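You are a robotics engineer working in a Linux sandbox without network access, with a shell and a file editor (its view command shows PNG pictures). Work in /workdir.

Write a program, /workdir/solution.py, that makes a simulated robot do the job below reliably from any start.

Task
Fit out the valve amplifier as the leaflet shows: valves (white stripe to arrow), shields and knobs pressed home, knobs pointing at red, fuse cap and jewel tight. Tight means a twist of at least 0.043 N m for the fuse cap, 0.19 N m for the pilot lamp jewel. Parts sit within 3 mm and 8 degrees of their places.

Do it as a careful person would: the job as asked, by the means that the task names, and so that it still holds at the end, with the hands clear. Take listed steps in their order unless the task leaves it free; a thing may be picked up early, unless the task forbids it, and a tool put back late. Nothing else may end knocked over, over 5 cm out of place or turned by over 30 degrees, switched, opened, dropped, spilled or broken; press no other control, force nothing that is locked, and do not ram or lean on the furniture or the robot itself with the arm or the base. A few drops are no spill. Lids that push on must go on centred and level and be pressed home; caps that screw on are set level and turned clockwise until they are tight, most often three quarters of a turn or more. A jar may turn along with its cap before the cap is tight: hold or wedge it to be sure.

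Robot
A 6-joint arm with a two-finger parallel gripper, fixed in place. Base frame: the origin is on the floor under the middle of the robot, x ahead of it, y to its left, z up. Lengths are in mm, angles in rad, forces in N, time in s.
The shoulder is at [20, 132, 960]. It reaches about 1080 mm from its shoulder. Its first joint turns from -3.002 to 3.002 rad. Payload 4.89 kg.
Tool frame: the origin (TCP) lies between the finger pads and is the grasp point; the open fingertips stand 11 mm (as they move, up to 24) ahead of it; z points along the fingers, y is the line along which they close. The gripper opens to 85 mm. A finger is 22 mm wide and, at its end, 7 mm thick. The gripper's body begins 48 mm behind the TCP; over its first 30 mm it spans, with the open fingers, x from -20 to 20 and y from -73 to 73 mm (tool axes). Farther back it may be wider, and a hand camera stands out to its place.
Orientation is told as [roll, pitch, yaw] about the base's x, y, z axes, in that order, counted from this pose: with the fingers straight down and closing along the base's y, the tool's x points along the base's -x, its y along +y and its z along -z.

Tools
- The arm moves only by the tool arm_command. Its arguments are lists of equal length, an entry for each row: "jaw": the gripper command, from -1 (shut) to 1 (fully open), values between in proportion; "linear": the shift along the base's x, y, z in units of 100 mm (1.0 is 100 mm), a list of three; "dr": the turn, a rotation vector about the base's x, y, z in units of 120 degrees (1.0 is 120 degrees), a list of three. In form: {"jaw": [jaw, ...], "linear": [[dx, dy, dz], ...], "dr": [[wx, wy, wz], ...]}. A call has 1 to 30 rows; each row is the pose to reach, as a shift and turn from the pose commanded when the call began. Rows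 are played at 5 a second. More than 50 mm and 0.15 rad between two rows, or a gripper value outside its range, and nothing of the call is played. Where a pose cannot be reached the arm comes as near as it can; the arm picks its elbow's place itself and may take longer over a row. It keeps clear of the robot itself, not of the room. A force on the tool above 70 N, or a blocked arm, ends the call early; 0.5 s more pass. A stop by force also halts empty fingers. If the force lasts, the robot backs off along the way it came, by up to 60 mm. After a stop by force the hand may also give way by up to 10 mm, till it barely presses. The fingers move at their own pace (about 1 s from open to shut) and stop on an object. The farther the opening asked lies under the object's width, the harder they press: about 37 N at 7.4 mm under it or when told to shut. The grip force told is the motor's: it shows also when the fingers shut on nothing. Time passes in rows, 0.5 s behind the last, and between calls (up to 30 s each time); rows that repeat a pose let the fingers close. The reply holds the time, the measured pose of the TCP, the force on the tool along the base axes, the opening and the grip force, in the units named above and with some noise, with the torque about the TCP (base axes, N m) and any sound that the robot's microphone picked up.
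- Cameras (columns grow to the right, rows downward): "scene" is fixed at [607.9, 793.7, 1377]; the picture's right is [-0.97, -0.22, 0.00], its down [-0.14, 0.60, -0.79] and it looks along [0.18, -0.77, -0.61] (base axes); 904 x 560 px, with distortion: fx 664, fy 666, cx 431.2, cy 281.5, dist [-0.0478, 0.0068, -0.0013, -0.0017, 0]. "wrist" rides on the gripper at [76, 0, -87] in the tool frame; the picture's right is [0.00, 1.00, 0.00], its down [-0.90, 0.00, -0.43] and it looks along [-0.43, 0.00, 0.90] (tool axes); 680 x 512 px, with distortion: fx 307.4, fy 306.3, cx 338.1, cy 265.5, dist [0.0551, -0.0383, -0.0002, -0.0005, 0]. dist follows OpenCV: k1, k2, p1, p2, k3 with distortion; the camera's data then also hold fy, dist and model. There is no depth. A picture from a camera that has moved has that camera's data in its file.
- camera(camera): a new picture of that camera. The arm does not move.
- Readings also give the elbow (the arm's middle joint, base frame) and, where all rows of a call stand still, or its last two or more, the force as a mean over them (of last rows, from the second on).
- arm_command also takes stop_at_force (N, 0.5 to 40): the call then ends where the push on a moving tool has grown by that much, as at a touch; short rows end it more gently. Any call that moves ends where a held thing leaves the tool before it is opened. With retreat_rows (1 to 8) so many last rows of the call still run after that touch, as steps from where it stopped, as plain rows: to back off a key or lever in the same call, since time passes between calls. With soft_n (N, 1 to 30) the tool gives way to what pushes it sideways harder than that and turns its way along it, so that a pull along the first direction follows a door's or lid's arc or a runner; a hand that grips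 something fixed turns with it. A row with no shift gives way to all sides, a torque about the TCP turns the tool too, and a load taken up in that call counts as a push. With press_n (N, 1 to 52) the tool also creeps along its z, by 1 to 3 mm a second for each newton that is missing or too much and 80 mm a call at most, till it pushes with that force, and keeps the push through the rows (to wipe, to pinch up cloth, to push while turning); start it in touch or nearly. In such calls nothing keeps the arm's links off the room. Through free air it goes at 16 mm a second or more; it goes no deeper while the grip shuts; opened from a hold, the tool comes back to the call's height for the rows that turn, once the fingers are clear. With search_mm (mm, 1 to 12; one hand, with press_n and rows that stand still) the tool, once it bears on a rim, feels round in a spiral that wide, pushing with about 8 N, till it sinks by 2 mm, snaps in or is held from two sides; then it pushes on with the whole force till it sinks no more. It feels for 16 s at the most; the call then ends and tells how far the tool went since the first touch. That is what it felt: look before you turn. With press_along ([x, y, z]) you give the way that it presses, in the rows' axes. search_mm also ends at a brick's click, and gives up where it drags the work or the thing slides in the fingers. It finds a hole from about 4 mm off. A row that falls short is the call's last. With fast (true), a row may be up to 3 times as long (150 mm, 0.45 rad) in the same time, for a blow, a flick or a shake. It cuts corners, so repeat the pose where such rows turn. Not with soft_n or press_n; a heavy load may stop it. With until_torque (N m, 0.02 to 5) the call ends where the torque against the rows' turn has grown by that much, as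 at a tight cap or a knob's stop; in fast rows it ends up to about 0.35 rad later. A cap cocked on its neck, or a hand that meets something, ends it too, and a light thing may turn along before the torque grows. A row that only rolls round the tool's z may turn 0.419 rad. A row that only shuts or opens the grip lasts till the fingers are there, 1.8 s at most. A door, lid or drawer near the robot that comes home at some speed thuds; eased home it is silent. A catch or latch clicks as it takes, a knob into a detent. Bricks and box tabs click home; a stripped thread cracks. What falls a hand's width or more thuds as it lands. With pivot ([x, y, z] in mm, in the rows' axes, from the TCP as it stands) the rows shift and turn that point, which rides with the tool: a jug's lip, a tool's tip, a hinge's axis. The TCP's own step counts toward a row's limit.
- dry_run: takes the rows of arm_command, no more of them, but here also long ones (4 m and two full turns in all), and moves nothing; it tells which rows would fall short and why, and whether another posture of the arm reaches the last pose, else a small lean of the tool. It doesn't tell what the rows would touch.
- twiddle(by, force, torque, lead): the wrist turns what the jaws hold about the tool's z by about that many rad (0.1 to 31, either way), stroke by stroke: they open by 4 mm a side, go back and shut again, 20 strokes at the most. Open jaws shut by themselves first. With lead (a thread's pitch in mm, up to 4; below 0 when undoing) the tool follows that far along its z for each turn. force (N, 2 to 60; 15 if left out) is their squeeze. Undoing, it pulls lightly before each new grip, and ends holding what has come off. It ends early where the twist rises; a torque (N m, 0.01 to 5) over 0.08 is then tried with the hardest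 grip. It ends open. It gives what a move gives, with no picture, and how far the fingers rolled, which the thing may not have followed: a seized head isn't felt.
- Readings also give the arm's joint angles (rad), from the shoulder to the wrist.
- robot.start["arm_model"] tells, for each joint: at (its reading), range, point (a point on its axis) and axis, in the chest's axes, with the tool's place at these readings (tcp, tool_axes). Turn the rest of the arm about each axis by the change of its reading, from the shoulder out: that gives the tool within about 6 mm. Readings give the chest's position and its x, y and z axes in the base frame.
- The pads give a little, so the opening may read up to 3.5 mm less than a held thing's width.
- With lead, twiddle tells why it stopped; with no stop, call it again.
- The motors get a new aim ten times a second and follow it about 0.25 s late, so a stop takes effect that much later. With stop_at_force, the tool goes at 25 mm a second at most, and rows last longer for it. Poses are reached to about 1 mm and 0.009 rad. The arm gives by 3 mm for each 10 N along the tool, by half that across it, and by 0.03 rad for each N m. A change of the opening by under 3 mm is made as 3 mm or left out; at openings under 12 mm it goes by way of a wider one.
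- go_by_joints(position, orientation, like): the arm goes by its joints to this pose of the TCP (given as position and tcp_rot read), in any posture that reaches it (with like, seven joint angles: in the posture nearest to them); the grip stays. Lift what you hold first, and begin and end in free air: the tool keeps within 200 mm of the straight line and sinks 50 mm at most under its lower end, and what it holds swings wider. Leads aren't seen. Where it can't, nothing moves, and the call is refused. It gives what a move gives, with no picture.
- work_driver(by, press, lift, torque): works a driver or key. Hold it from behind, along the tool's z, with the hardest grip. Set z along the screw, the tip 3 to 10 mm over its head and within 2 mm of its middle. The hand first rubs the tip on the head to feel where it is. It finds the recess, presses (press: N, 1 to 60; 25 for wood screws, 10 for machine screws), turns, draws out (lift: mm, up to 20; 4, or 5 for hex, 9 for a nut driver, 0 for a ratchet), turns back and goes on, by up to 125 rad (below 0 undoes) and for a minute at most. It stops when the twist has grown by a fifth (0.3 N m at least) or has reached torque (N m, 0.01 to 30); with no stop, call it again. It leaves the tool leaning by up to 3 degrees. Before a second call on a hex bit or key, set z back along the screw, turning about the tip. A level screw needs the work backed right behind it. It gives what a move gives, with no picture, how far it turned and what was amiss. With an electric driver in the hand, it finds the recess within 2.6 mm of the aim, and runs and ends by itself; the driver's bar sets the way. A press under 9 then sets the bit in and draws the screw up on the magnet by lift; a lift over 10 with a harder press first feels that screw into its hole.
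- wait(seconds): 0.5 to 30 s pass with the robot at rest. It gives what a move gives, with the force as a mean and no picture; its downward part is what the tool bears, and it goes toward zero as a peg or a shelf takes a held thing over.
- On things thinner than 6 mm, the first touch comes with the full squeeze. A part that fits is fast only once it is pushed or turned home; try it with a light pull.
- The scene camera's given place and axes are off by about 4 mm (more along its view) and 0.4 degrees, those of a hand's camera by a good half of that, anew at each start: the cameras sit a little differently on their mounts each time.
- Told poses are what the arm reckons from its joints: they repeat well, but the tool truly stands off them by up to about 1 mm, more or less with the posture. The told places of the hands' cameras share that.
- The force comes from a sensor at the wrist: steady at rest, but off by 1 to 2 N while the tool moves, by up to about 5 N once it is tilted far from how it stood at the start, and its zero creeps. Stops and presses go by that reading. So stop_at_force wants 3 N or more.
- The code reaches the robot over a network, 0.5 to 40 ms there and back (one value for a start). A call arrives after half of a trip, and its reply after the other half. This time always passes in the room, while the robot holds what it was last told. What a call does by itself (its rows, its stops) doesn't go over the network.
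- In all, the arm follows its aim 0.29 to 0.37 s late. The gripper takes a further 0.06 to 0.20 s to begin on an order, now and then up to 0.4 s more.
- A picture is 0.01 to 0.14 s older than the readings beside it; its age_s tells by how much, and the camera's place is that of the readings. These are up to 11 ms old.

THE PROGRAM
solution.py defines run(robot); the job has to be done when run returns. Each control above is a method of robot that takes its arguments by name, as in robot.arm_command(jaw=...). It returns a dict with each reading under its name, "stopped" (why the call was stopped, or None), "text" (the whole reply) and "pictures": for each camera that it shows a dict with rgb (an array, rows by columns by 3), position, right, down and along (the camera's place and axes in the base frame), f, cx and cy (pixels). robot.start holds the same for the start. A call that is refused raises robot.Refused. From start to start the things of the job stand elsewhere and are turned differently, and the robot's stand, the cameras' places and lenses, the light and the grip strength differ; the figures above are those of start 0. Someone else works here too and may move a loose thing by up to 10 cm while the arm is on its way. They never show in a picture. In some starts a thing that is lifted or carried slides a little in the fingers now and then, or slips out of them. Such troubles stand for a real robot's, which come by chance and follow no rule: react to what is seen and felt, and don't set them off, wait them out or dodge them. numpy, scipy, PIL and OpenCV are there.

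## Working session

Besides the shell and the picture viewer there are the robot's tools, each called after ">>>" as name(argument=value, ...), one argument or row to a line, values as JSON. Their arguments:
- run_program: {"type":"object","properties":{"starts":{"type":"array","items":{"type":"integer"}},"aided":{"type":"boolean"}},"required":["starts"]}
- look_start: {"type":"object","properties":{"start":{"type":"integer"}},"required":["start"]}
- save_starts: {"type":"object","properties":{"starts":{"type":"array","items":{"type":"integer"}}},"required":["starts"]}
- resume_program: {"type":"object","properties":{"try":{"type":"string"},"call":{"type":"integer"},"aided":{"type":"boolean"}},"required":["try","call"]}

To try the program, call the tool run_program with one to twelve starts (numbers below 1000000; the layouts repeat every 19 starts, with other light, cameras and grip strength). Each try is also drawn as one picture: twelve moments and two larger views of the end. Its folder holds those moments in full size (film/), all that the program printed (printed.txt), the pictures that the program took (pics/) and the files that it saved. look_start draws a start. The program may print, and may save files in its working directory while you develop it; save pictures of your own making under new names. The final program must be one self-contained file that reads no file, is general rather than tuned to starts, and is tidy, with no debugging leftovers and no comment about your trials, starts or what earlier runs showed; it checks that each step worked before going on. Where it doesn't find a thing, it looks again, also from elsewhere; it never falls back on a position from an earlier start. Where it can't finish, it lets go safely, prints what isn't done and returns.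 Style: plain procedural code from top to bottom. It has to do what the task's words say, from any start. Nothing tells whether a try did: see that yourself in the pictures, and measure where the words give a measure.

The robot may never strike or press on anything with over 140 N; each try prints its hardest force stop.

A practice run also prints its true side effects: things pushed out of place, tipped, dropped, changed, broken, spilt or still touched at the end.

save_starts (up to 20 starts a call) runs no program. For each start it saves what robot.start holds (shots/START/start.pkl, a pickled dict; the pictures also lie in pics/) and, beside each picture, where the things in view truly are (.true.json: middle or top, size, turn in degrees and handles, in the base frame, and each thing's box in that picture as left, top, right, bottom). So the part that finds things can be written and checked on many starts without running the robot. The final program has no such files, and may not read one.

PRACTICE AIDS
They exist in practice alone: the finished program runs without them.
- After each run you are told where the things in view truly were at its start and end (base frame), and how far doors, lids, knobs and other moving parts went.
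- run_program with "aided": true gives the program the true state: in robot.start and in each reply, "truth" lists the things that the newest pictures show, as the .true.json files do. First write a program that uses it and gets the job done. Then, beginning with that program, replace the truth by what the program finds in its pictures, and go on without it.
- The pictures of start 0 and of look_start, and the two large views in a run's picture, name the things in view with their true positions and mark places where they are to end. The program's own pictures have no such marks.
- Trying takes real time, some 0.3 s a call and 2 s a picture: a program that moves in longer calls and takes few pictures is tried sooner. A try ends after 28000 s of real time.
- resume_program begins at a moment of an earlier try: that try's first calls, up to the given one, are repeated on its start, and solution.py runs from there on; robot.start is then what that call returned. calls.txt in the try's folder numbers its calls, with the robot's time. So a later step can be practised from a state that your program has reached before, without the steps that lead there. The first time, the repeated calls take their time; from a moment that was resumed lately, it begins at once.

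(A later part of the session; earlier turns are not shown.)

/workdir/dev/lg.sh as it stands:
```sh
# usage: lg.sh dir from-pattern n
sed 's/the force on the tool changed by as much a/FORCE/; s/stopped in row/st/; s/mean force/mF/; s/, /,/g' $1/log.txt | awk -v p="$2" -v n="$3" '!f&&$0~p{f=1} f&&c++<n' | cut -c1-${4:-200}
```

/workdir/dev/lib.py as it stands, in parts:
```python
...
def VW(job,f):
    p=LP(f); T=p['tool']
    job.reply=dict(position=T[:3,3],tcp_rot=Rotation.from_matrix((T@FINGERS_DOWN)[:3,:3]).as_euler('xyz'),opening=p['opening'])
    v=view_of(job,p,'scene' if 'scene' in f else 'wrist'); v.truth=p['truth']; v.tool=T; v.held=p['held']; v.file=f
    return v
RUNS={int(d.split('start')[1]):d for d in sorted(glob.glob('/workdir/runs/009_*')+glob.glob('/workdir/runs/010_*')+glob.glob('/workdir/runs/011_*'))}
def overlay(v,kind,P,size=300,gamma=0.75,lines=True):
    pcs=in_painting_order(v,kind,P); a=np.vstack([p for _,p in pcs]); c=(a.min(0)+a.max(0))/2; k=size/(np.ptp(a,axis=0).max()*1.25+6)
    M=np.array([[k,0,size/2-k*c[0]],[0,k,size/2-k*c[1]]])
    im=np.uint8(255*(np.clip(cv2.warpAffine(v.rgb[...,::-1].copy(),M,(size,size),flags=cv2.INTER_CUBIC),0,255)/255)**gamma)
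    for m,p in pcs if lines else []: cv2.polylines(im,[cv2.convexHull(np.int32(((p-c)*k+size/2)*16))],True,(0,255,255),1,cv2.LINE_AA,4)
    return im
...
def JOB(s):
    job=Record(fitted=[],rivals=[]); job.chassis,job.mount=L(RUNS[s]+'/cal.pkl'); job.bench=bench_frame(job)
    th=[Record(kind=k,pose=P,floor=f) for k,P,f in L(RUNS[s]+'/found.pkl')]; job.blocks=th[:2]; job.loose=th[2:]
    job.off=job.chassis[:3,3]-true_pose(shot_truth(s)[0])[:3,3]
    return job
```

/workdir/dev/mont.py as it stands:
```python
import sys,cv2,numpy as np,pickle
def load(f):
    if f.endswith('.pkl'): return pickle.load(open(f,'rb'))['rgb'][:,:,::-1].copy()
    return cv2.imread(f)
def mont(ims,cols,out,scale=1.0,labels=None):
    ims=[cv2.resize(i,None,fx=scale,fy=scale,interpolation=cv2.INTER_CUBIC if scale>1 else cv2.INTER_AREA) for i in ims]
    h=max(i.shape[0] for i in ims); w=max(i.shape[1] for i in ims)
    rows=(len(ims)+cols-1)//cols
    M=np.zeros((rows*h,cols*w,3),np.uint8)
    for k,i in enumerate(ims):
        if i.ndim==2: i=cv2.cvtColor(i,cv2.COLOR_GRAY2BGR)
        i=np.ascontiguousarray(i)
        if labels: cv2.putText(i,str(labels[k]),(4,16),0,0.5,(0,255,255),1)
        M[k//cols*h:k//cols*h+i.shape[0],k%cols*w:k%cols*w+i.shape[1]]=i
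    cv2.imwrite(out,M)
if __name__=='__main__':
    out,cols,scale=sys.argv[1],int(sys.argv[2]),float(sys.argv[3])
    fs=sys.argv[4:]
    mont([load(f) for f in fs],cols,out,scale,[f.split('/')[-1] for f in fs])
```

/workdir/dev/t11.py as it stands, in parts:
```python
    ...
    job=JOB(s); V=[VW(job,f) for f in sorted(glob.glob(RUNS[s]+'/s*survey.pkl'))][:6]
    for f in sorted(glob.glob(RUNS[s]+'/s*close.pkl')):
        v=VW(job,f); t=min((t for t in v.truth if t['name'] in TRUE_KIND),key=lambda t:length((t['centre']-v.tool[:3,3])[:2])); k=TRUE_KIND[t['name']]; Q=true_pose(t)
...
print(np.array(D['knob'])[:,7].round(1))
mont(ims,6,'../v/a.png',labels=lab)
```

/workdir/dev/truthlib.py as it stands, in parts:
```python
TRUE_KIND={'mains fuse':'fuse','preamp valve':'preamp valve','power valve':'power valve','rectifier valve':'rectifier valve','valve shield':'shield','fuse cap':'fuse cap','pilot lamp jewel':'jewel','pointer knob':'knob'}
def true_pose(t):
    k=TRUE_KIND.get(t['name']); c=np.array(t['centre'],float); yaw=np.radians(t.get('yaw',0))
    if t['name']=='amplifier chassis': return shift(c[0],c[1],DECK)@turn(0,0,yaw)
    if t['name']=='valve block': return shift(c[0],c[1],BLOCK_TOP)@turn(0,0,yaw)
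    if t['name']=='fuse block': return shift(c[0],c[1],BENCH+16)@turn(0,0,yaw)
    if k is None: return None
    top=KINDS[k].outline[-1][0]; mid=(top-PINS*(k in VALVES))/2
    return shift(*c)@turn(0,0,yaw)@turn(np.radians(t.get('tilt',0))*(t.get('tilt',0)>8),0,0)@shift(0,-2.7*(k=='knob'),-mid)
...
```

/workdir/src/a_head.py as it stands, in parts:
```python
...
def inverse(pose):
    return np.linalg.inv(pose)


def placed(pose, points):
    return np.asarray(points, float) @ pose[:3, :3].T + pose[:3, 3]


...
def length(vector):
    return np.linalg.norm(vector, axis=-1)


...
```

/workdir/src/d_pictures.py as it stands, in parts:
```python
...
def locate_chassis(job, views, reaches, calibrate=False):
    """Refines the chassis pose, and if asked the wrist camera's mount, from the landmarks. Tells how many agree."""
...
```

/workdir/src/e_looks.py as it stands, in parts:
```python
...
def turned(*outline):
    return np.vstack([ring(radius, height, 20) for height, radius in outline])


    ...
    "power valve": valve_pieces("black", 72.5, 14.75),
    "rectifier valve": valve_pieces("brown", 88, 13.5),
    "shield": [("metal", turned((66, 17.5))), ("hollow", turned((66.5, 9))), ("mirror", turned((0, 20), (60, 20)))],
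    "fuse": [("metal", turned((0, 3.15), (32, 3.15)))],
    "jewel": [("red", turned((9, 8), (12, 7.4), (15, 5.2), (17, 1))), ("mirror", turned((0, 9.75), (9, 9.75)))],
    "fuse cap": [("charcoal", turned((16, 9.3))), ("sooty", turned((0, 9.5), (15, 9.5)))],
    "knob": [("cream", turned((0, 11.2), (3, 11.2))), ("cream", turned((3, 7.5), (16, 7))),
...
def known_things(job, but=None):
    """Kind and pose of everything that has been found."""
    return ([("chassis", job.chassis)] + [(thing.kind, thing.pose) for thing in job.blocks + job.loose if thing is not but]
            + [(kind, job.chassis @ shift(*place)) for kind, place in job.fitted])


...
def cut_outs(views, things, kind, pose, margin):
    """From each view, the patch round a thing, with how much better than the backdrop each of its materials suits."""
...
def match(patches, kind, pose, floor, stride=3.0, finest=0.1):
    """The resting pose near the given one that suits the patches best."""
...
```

View /workdir/v/a.png

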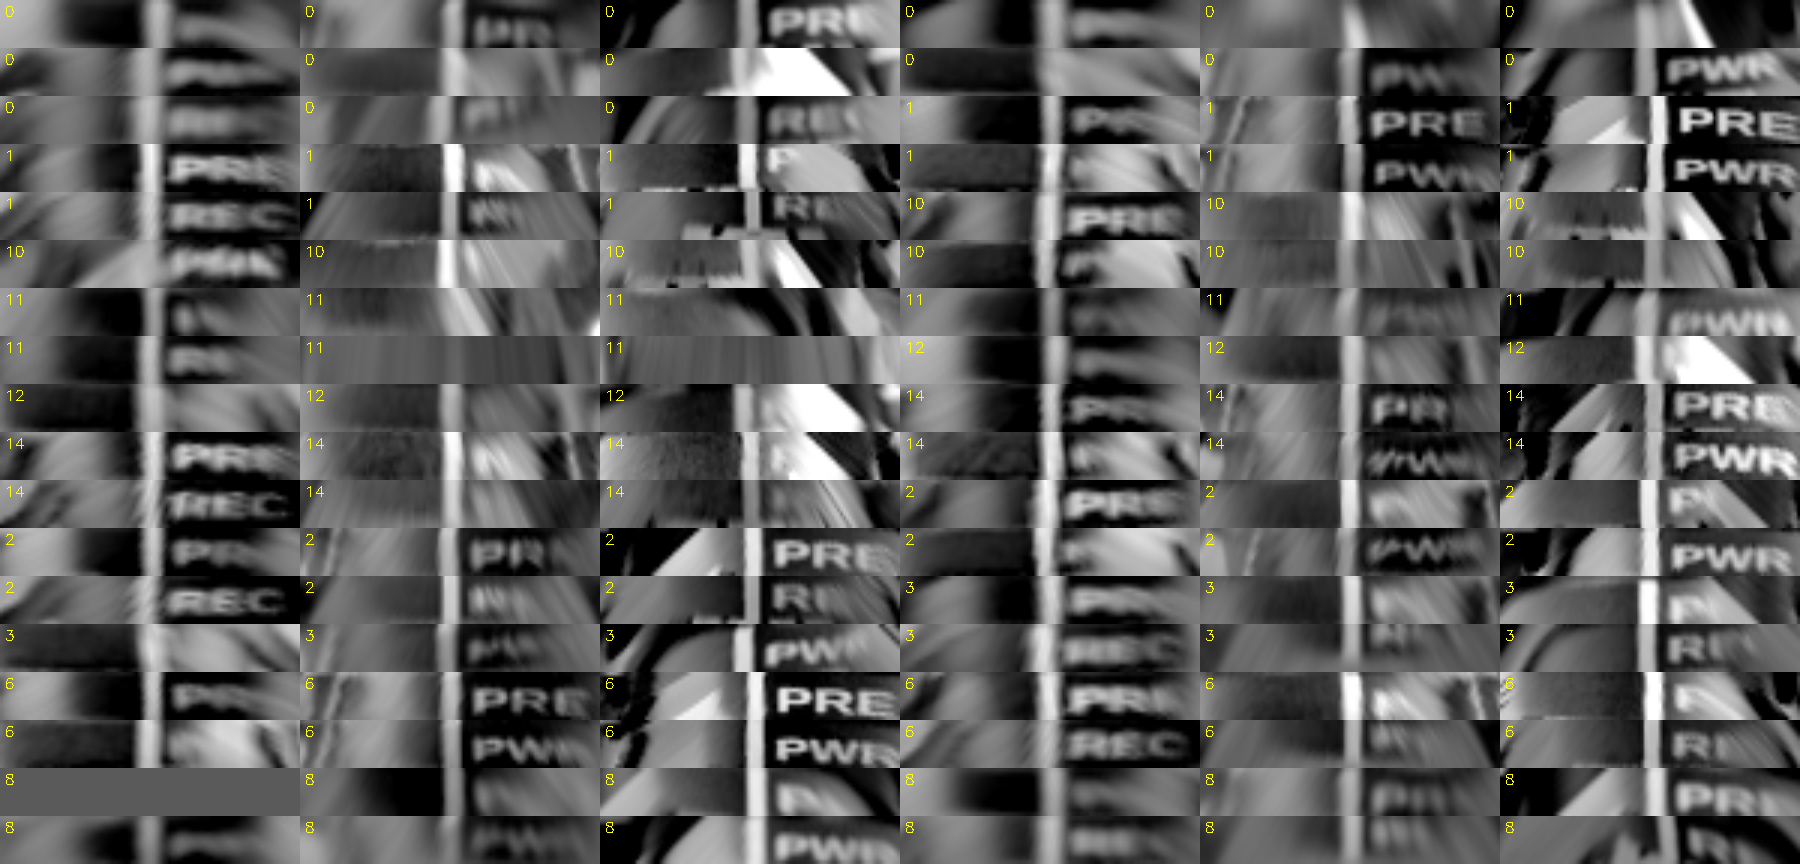

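```bash
cd /workdir/dev && export OMP_NUM_THREADS=1 && cat > t7.py <<'E'
from lib import *
ims=[];lab=[]
for s in (1,2,6,14):
    job=JOB(s)
    for f in sorted(glob.glob(RUNS[s]+'/s*close.pkl')):
        v=VW(job,f); t=min((t for t in v.truth if t['name'] in TRUE_KIND),key=lambda t:length((t['centre']-v.tool[:3,3])[:2])); k=TRUE_KIND[t['name']]; Q=true_pose(t)
        if k=='fuse':
            p=job.blocks[1]; pa=cut_outs([v],known_things(job,p),p.kind,p.pose,10); P=match(pa,p.kind,p.pose,p.floor,1.5,0.08); ims.append(overlay(v,p.kind,P)); lab.append('%d %.1f'%(s,((P-Q)[:3,3]-job.off)@v.tool[:3,0]))
        if k not in ('shield','fuse cap','jewel','rectifier valve'): continue
        p=min((p for p in job.loose if p.kind==k),key=lambda p:length(p.pose[:3,3]-Q[:3,3])); th=known_things(job,p)
        pa=cut_outs([v],th,k,p.pose,10); P=match(pa,k,p.pose,p.floor,1.5,0.08); ims.append(overlay(v,k,P)); lab.append('%d %.1f'%(s,((P-Q)[:3,3]-job.off)@v.tool[:3,0]))
mont(ims,6,'../v/a.png',labels=lab)
E
python t7.py
```

```text
(no output)
```

View /workdir/v/a.png

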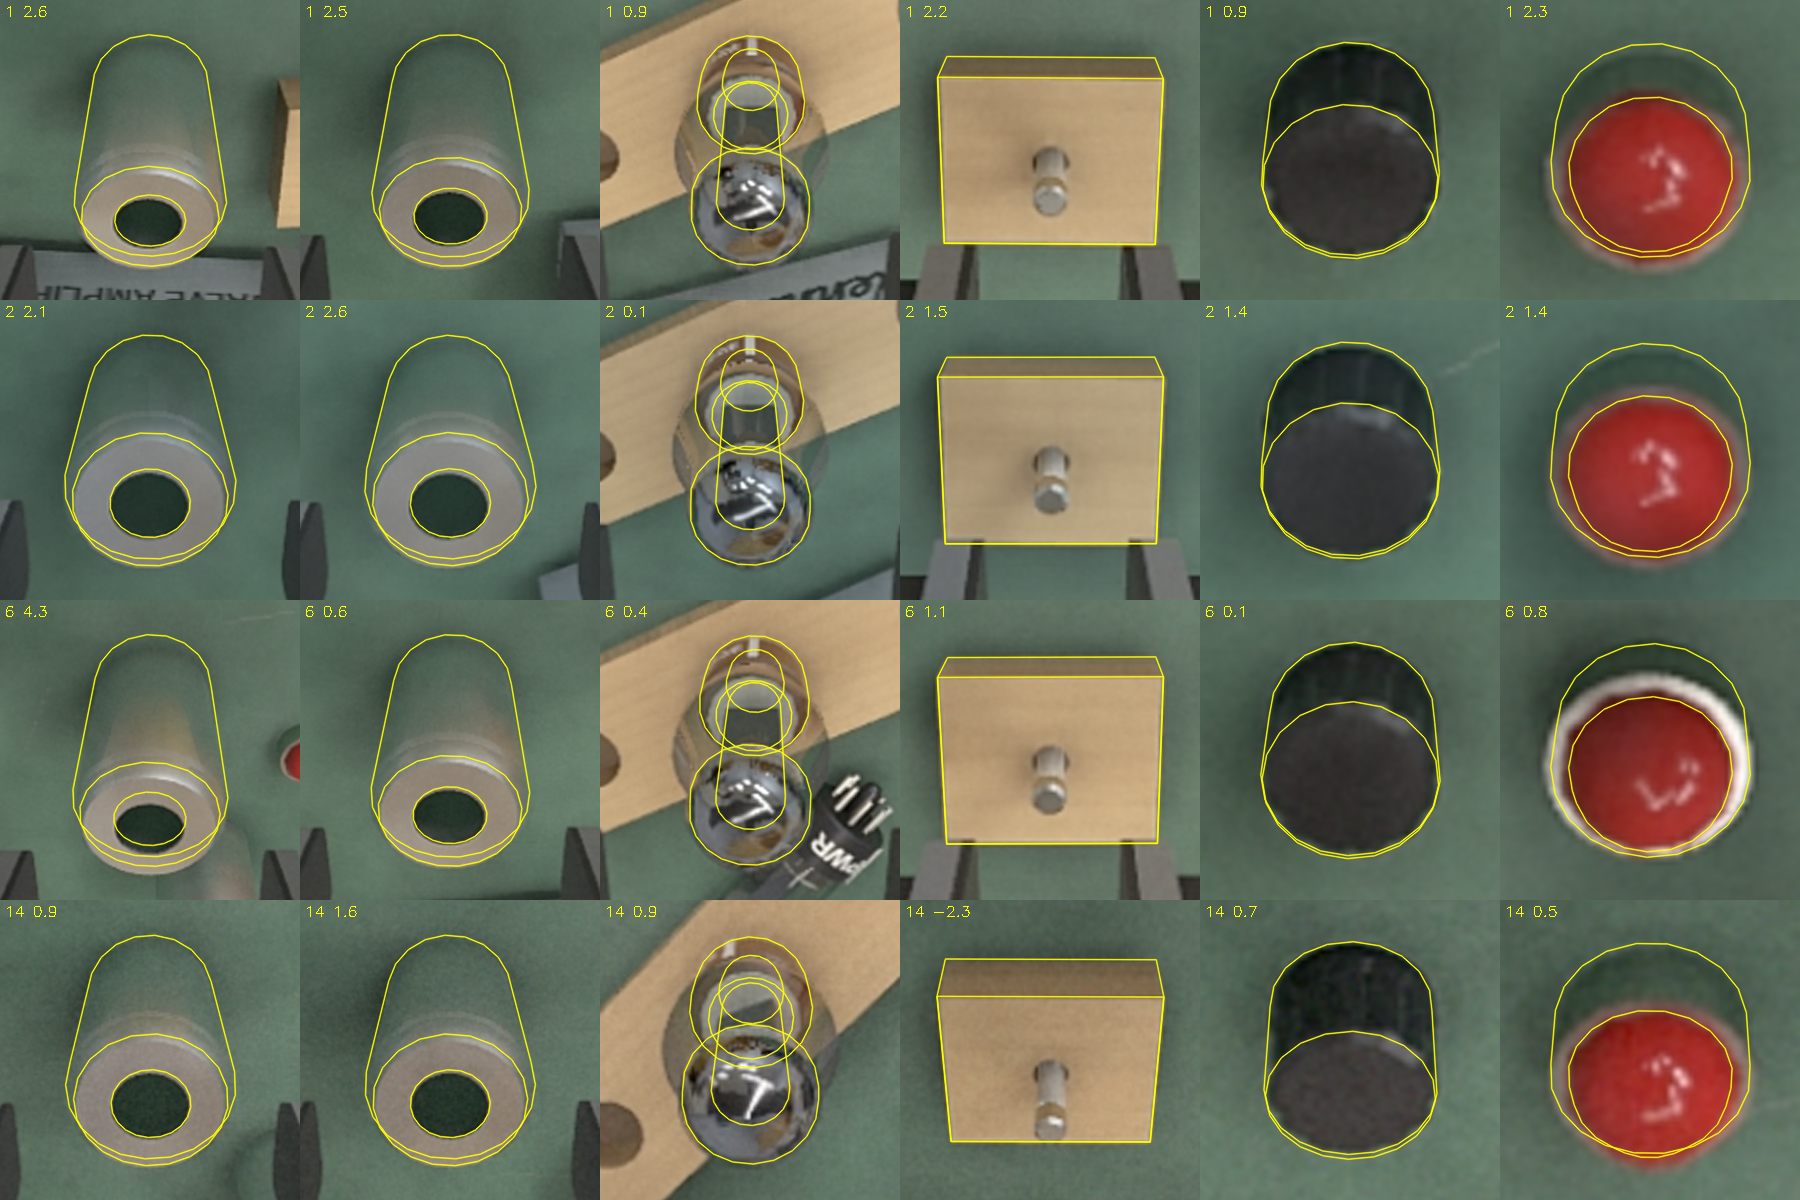

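```bash
cd /workdir/dev && export OMP_NUM_THREADS=1 && python - <<'E'
s=open('../src/e_looks.py').read()
s=s.replace('''[("metal", turned((66, 17.5))), ("hollow", turned((66.5, 9))), ("mirror", turned((0, 20), (60, 20)))]''','''[("metal", turned((62, 19.3), (66, 17.8))), ("hollow", turned((66.1, 8.7))), ("mirror", turned((0, 20), (60, 20)))]''')
s=s.replace('''[("red", turned((9, 8), (12, 7.4), (15, 5.2), (17, 1))), ("mirror", turned((0, 9.75), (9, 9.75)))]''','''[("red", turned((9.5, 8.7), (12.5, 7.9), (15.3, 5.4), (17, 1))), ("mirror", turned((0, 10), (9.5, 10)))]''')
open('../src/e_looks.py','w').write(s)
E
python t11.py | tail -9 | head -8
cat > t12.py <<'E'
from lib import *
for s in RUNS:
    job=JOB(s); C=job.chassis; o=[]
    for f in sorted(glob.glob(RUNS[s]+'/s*held.pkl')):
        job.chassis=C; v=VW(job,f); n=locate_chassis(job,[v],(4,)); p=placed(inverse(C),v.tool[:3,3]); d=(placed(job.chassis,p)-v.tool[:3,3])@v.tool[:3,:2]
        o.append('%s%d(%.1f,%.1f)'%(v.held[0][:2],n,*d))
    print(s,' '.join(o))
E
python t12.py; python - <<'E'
import pickle
st=pickle.load(open('/workdir/shots/0/start.pkl','rb')); print([j['range'] for j in st['arm_model']['joints']] if 'joints' in st['arm_model'] else st['arm_model'])
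E
sh lg.sh ../runs/010_start12 'fuse cap' 45 230
```

```text
preamp valve 17 mean [-0.32 -0.05 -0.07  0.03 -0.26 -0.08  0.59  0.  ] sd [0.72 0.49 0.32 0.36 0.71 0.59 0.13 0.  ] minag 0.41
shield 17 mean [ 1.6   0.35  0.69 -0.47  0.9   0.82  0.8   0.  ] sd [0.71 0.44 0.95 0.41 0.95 0.55 0.03 0.  ] minag 0.74
power valve 11 mean [-0.28 -0.12 -0.03  0.25 -0.25 -0.38  0.67  0.  ] sd [0.42 0.47 0.4  0.45 0.46 0.56 0.05 0.  ] minag 0.58
rectifier valve 8 mean [ 0.86  0.23  1.2   0.25 -0.33 -0.02  0.49  0.  ] sd [0.74 0.64 0.96 0.52 0.64 0.65 0.15 0.  ] minag 0.09
fuse 9 mean [-0.23  0.37  0.    0.    0.    0.    0.    0.  ] sd [1.06 0.68 0.   0.   0.   0.   0.   0.  ] minag 0.0
fuse cap 8 mean [ 0.99  0.22  0.83 -0.03  0.16  0.26  0.79  0.  ] sd [0.52 0.4  0.47 0.21 0.42 0.27 0.03 0.  ] minag 0.73
jewel 8 mean [ 1.25  0.07  1.25 -0.34  0.    0.41  0.88  0.  ] sd [0.51 0.44 1.2  0.73 0.85 0.91 0.02 0.  ] minag 0.82
knob 28 mean [ 0.26 -0.02  0.26  0.1   0.   -0.11  0.91  0.06] sd [0.46 0.58 0.4  0.34 0.55 0.48 0.02 1.03] minag 0.86
0 pr3(-0.1,-0.2) pr3(0.0,-0.0) sh6(-0.0,0.1) sh5(0.2,0.1) po2(0.0,-0.2) po7(-0.3,-0.1) re3(0.2,-0.1) fu0(-0.0,0.0) fu0(0.0,0.0) je3(-0.0,0.0) kn2(-0.2,0.1) kn3(-0.1,0.5) kn1(0.1,0.4)
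1 pr3(-0.0,-0.0) pr9(-0.2,-0.2) sh2(-0.3,-0.0) sh3(-0.2,0.2) po5(-0.2,0.0) re4(-0.0,-0.2) fu2(0.3,-0.1) fu3(0.0,0.2) je3(-0.1,0.0) kn3(-0.0,0.1) kn5(0.1,-0.1)
10 pr2(-0.2,0.1) pr4(-0.1,0.1) sh5(0.0,0.1) sh6(-0.0,0.1) po5(-0.1,0.2) fu0(0.0,-0.0) kn1(-0.4,0.2) kn1(-0.2,0.1) kn3(-0.1,0.2)
11 pr2(-0.3,-0.7) sh6(0.2,0.1) po7(0.1,-0.4) re6(-0.1,-0.4) kn5(0.2,0.1) kn6(0.2,0.4) kn5(0.0,0.3)
12 pr7(-0.0,-0.4) sh6(-0.4,0.4) po6(0.1,0.1) fu5(-0.4,0.1) fu5(-0.3,0.1) je6(-0.2,0.0) kn4(-0.5,0.1) kn4(-0.3,0.2) kn4(0.3,-0.2)
14 pr3(-0.2,0.4) pr6(0.2,0.3) sh6(0.0,0.0) sh5(-0.2,-0.1) po7(-0.1,0.3) re4(0.1,0.2) fu3(0.1,0.1) fu3(-0.3,-0.2) je4(-0.1,-0.1) kn2(-0.3,-0.1) kn3(-0.2,-0.0) kn3(-0.3,0.2)
2 pr7(-0.4,-0.1) pr4(0.1,0.1) sh7(-0.2,-0.1) sh5(-0.4,0.2) po5(0.0,0.1) re4(-0.1,-0.2) fu4(0.1,0.3) fu3(-0.3,0.3) je3(-0.1,0.2) kn3(-0.1,-0.0) kn5(0.1,-0.0) kn4(-0.1,0.1)
3 pr9(0.0,0.1) sh7(0.1,0.1) po7(0.1,0.2) re4(-0.1,0.1) fu2(0.2,0.1) fu3(0.0,0.0) je4(-0.4,0.3) kn4(0.0,0.0) kn5(0.1,0.3) kn4(-0.0,0.1)
6 pr1(-0.3,0.0) pr9(-0.4,-0.0) sh2(-0.4,-0.1) sh3(-0.4,0.2) po5(-0.1,0.2) re4(0.1,0.1) fu2(0.1,0.0) fu3(0.1,0.2) je3(0.0,-0.2) kn3(0.0,-0.0) kn5(0.1,-0.3) kn4(0.3,-0.0)
8 pr6(0.1,0.3) pr6(-0.1,0.0) sh5(0.2,0.0) sh4(-0.1,-0.1) po5(0.2,0.3) re4(0.3,0.0) fu3(0.3,-0.2) fu3(0.1,-0.3) je4(-0.1,0.1) kn3(-0.0,0.1) kn5(0.1,-0.0) kn4(0.1,0.1)
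{'at': [0.29618, -0.0384, 0.0, 1.87152, 1.83277, 1.57097, 0.29636], 'range': [[-2.96706, 2.96706], [-1.65806, 1.95477], [0.0, 0.0], [0.03491, 2.86234], [-1.15192, 4.76475], [-2.96706, 2.96706], [-3.05433, 3.05433]], 'point': [[60.0, 0.0, 0.0], [19.7, 132.0, 0.0], [19.7, 132.0, 0.0], [42.4, 1.9, 424.7], [404.5, 112.4, 323.0], [367.4, 233.9, 323.0], [463.1, 263.0, 223.0]], 'axis': [[0.0, 0.0, 1.0], [-0.2918, 0.9565, 0.0], [0.0, 0.0, 0.0], [-0.2918, 0.9565, 0.0], [0.2918, -0.9565, 0.0], [-0.9565, -0.2918, 0.0003], [-0.0002, -0.0003, -1.0]], 'slides': [False, False, False, False, False, False, False], 'tcp': [463.0, 263.0, 81.0], 'tool_axes': [[-1.0, 0.0002, 0.0002], [0.0002, 1.0, -0.0003], [-0.0002, -0.0003, -1.0]]}
===== fuse cap (135,-60,12)
176.7 travel<take 23  [528.2,151.7,811.3] e [0.2,-0.3,-0.2] 0.004 F [0.4,-1.0,0.5] Tz 0.02 op 32.8 
177.8 move<take 2  [528.3,152.0,806.3] e [0.3,0.0,-0.2] 0.005 F [0.0,-0.6,0.6] Tz 0.02 op 32.8 
180.2 take<fit 6 {'stop_at_force': 8} [528.3,151.8,766.1] e [0.3,-0.2,-0.4] 0.005 F [0.7,-1.0,0.7] Tz 0.04 op 32.8 
181.7 set_fingers<take 1  [528.3,151.8,766.2] e [0.3,-0.2,-0.3] 0.006 F [0.4,-0.8,1.1] Tz 0.04 op 18.9 mF: [0.62,-0.81,0.97]
183.2 move<take 4  [528.2,151.9,788.1] e [0.2,-0.1,-0.4] 0.005 F [0.2,-0.9,-0.1] Tz 0.0 op 18.9 
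189.0 travel<fit 22  [861.1,403.2,852.2] e [0.1,0.5,-0.3] 0.003 F [0.2,-0.5,0.5] Tz -0.01 op 18.9 mF: [0.23,-0.62,0.73]
INHAND fuse cap [-0.1  0.8 -0.3] [-0. -0.  0.] fuse cap [861.0,404.0,834.0] y7.0 t1
190.1 move<feel_into 2  [861.2,403.1,850.1] e [0.2,0.4,-0.4] 0.003 F [0.6,-0.7,0.1] Tz 0.01 op 18.9 
191.8 move<feel_into 6 {'stop_at_force': 5} [860.7,402.6,836.6] e [-0.3,-0.1,3.1] 0.0 F [0.1,-0.9,1.2] Tz 0.04 op 18.9 st 6: FORCE
195.0 screw_tight<fit 12 {'until_torque': 0.123} [860.5,401.7,836.3] e [-0.3,-1.2,-0.3] 0.007 F [-5.7,-5.2,0.3] Tz 0.04 op 18.9 
202.9 screw_tight<fit 25  [860.2,403.6,836.7] e [-0.7,1.2,0.1] 0.005 F [-3.0,1.9,-0.2] Tz 0.01 op 18.4 mF: [-1.96,0.74,0.19]
204.2 screw_tight<fit 23 {'until_torque': 0.123} [860.3,403.6,836.6] e [-0.5,0.7,0.2] 2.083 F [-0.3,-0.5,0.4] Tz 0.02 op 17.9 st 4: the torque grew by the amount asked; the c
205.2 move<confirm_tight 2  [860.3,403.6,836.6] e [-0.0,-0.0,0.0] 0.004 F [-0.1,-1.3,0.0] Tz 0.03 op 17.9 
206.3 move<confirm_tight 2  [860.3,403.6,836.6] e [-0.0,-0.0,0.0] 0.007 F [0.5,-1.1,0.2] Tz 0.03 op 18.4 
207.3 move<confirm_tight 2  [860.4,403.5,836.6] e [0.0,-0.1,0.0] 0.004 F [0.5,-1.0,-0.5] Tz 0.02 op 18.4 
208.4 move<confirm_tight 2  [860.4,403.5,836.6] e [0.0,-0.2,0.0] 0.006 F [0.9,-1.4,-0.2] Tz 0.03 op 18.4 
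209.4 move<confirm_tight 2  [860.4,403.5,836.6] e [0.0,-0.2,0.0] 0.003 F [0.9,-1.0,0.1] Tz 0.02 op 18.4 
210.5 move<confirm_tight 2  [860.4,403.5,836.6] e [-0.0,-0.2,0.0] 0.007 F [0.4,-0.3,-0.5] Tz 0.02 op 18.4 
211.8 set_fingers<let_go 1  [860.4,403.5,836.6] e [-0.0,-0.2,0.0] 0.006 F [0.4,-0.3,-0.4] Tz 0.02 op 28.5 mF: [0.42,-0.33,-0.4]
212.8 let_go<fit 2  [860.8,403.6,858.1] e [0.3,-0.1,0.0] 0.007 F [0.4,-0.5,-0.6] Tz 0.0 op 28.5 
===== jewel (65,-60,2)
218.3 travel<take 21  [582.8,119.3,810.1] e [-0.2,0.3,0.1] 0.007 F [0.1,0.2,0.1] Tz 0.03 op 33.3 
219.4 move<take 2  [582.9,119.2,805.4] e [-0.1,0.2,0.4] 0.007 F [-0.3,-0.7,0.2] Tz 0.02 op 33.3 
221.9 take<fit 6 {'stop_at_force': 8} [582.8,119.4,765.1] e [-0.2,0.4,0.1] 0.007 F [0.0,-0.1,0.6] Tz 0.02 op 33.3 
223.3 set_fingers<take 1  [582.8,119.4,765.2] e [-0.2,0.4,0.2] 0.007 F [-0.1,0.1,0.6] Tz 0.01 op 20.0 mF: [-0.14,0.09,0.61]
224.8 move<take 4  [582.9,119.2,787.4] e [-0.1,0.2,0.4] 0.007 F [0.3,0.0,-0.9] Tz 0.0 op 20.0 
230.6 travel<fit 22  [857.3,332.8,839.5] e [-0.0,0.0,0.0] 0.007 F [0.8,-0.8,0.1] Tz 0.03 op 20.0 mF: [0.75,-0.51,0.17]
INHAND jewel [ 0.3  0.1 -0.5] [-0. -0. -0.] pilot lamp jewel [857.0,333.0,823.0] y167.0 t0
231.7 move<feel_into 2  [857.1,333.1,837.7] e [-0.2,0.3,0.2] 0.007 F [0.3,-0.8,0.5] Tz 0.04 op 20.0 
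233.3 move<feel_into 5 {'stop_at_force': 5} [857.2,332.6,825.1] e [-0.1,-0.2,2.6] 0.006 F [0.7,-0.1,0.2] Tz 0.02 op 20.0 st 5: FORCE
236.4 screw_tight<fit 12 {'until_torque': 0.27} [856.9,331.8,825.2] e [-0.2,-1.0,0.1] 0.006 F [-2.4,-2.9,0.7] Tz 0.05 op 20.0 
243.7 screw_tight<fit 25  [856.4,332.3,824.7] e [-1.0,-0.3,-0.4] 0.002 F [-1.8,-0.5,0.0] Tz 0.02 op 19.5 mF: [-1.21,-0.72,-0.32]
249.8 screw_tight<fit 23 {'until_torque': 0.27} [857.1,331.8,824.6] e [-0.0,-1.0,-0.3] 0.01 F [-3.0,-3.3,-0.2] Tz 0.03 op 19.2 
256.9 screw_tight<fit 25  [856.7,333.2,825.3] e [-0.7,0.6,0.4] 0.005 F [-2.8,-0.1,0.3] Tz 0.04 op 19.2 mF: [-1.53,-0.44,0.32]
262.8 screw_tight<fit 23 {'until_torque': 0.27} [857.0,332.0,825.1] e [-0.1,-0.8,0.5] 0.009 F [-5.4,-2.1,3.1] Tz 0.06 op 19.2 
270.7 screw_tight<fit 25  [856.4,333.0,824.9] e [-1.0,0.4,0.3] 0.008 F [-3.1,0.2,-0.1] Tz 0.04 op 19.5 mF: [-1.33,-0.16,-0.23]
276.6 screw_tight<fit 23 {'until_torque': 0.27} [856.7,332.4,824.4] e [-0.4,-0.4,0.2] 0.008 F [-4.7,-2.9,1.4] Tz 0.04 op 19.5 
284.5 screw_tight<fit 25  [856.8,333.0,824.7] e [-0.6,0.4,0.5] 0.002 F [-4.5,-0.5,0.4] Tz 0.02 op 20.0 mF: [-2.26,-0.32,0.24]
290.4 screw_tight<fit 23 {'until_torque': 0.27} [857.1,332.0,824.3] e [-0.0,-0.8,0.4] 0.008 F [-1.0,-2.7,0.1] Tz 0.04 op 20.0 
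297.6 screw_tight<fit 25  [856.5,332.7,824.0] e [-0.9,0.1,0.1] 0.002 F [-1.9,1.0,0.9] Tz 0.03 op 20.0 mF: [-1.32,0.08,0.61]
303.5 screw_tight<fit 23 {'until_torque': 0.27} [856.6,332.3,823.6] e [-0.5,-0.5,0.1] 0.007 F [-3.3,-2.9,0.6] Tz 0.03 op 20.0 
311.2 screw_tight<fit 25  [857.1,333.3,823.9] e [-0.3,0.7,0.4] 0.007 F [-2.9,-1.0,0.9] Tz 0.0 op 19.5 mF: [-1.6,-1.1,0.23]
313.4 screw_tight<fit 23 {'until_torque': 0.27} [857.5,333.2,823.8] e [0.4,0.4,0.6] 1.675 F [-0.4,0.5,0.3] Tz -0.22 op 19.2 st 7: the torque grew by the amount asked; the c
314.5 move<confirm_tight 2  [857.5,333.2,823.8] e [-0.0,0.0,0.0] 0.013 F [-0.2,-0.4,-0.3] Tz 0.1 op 19.2 
```

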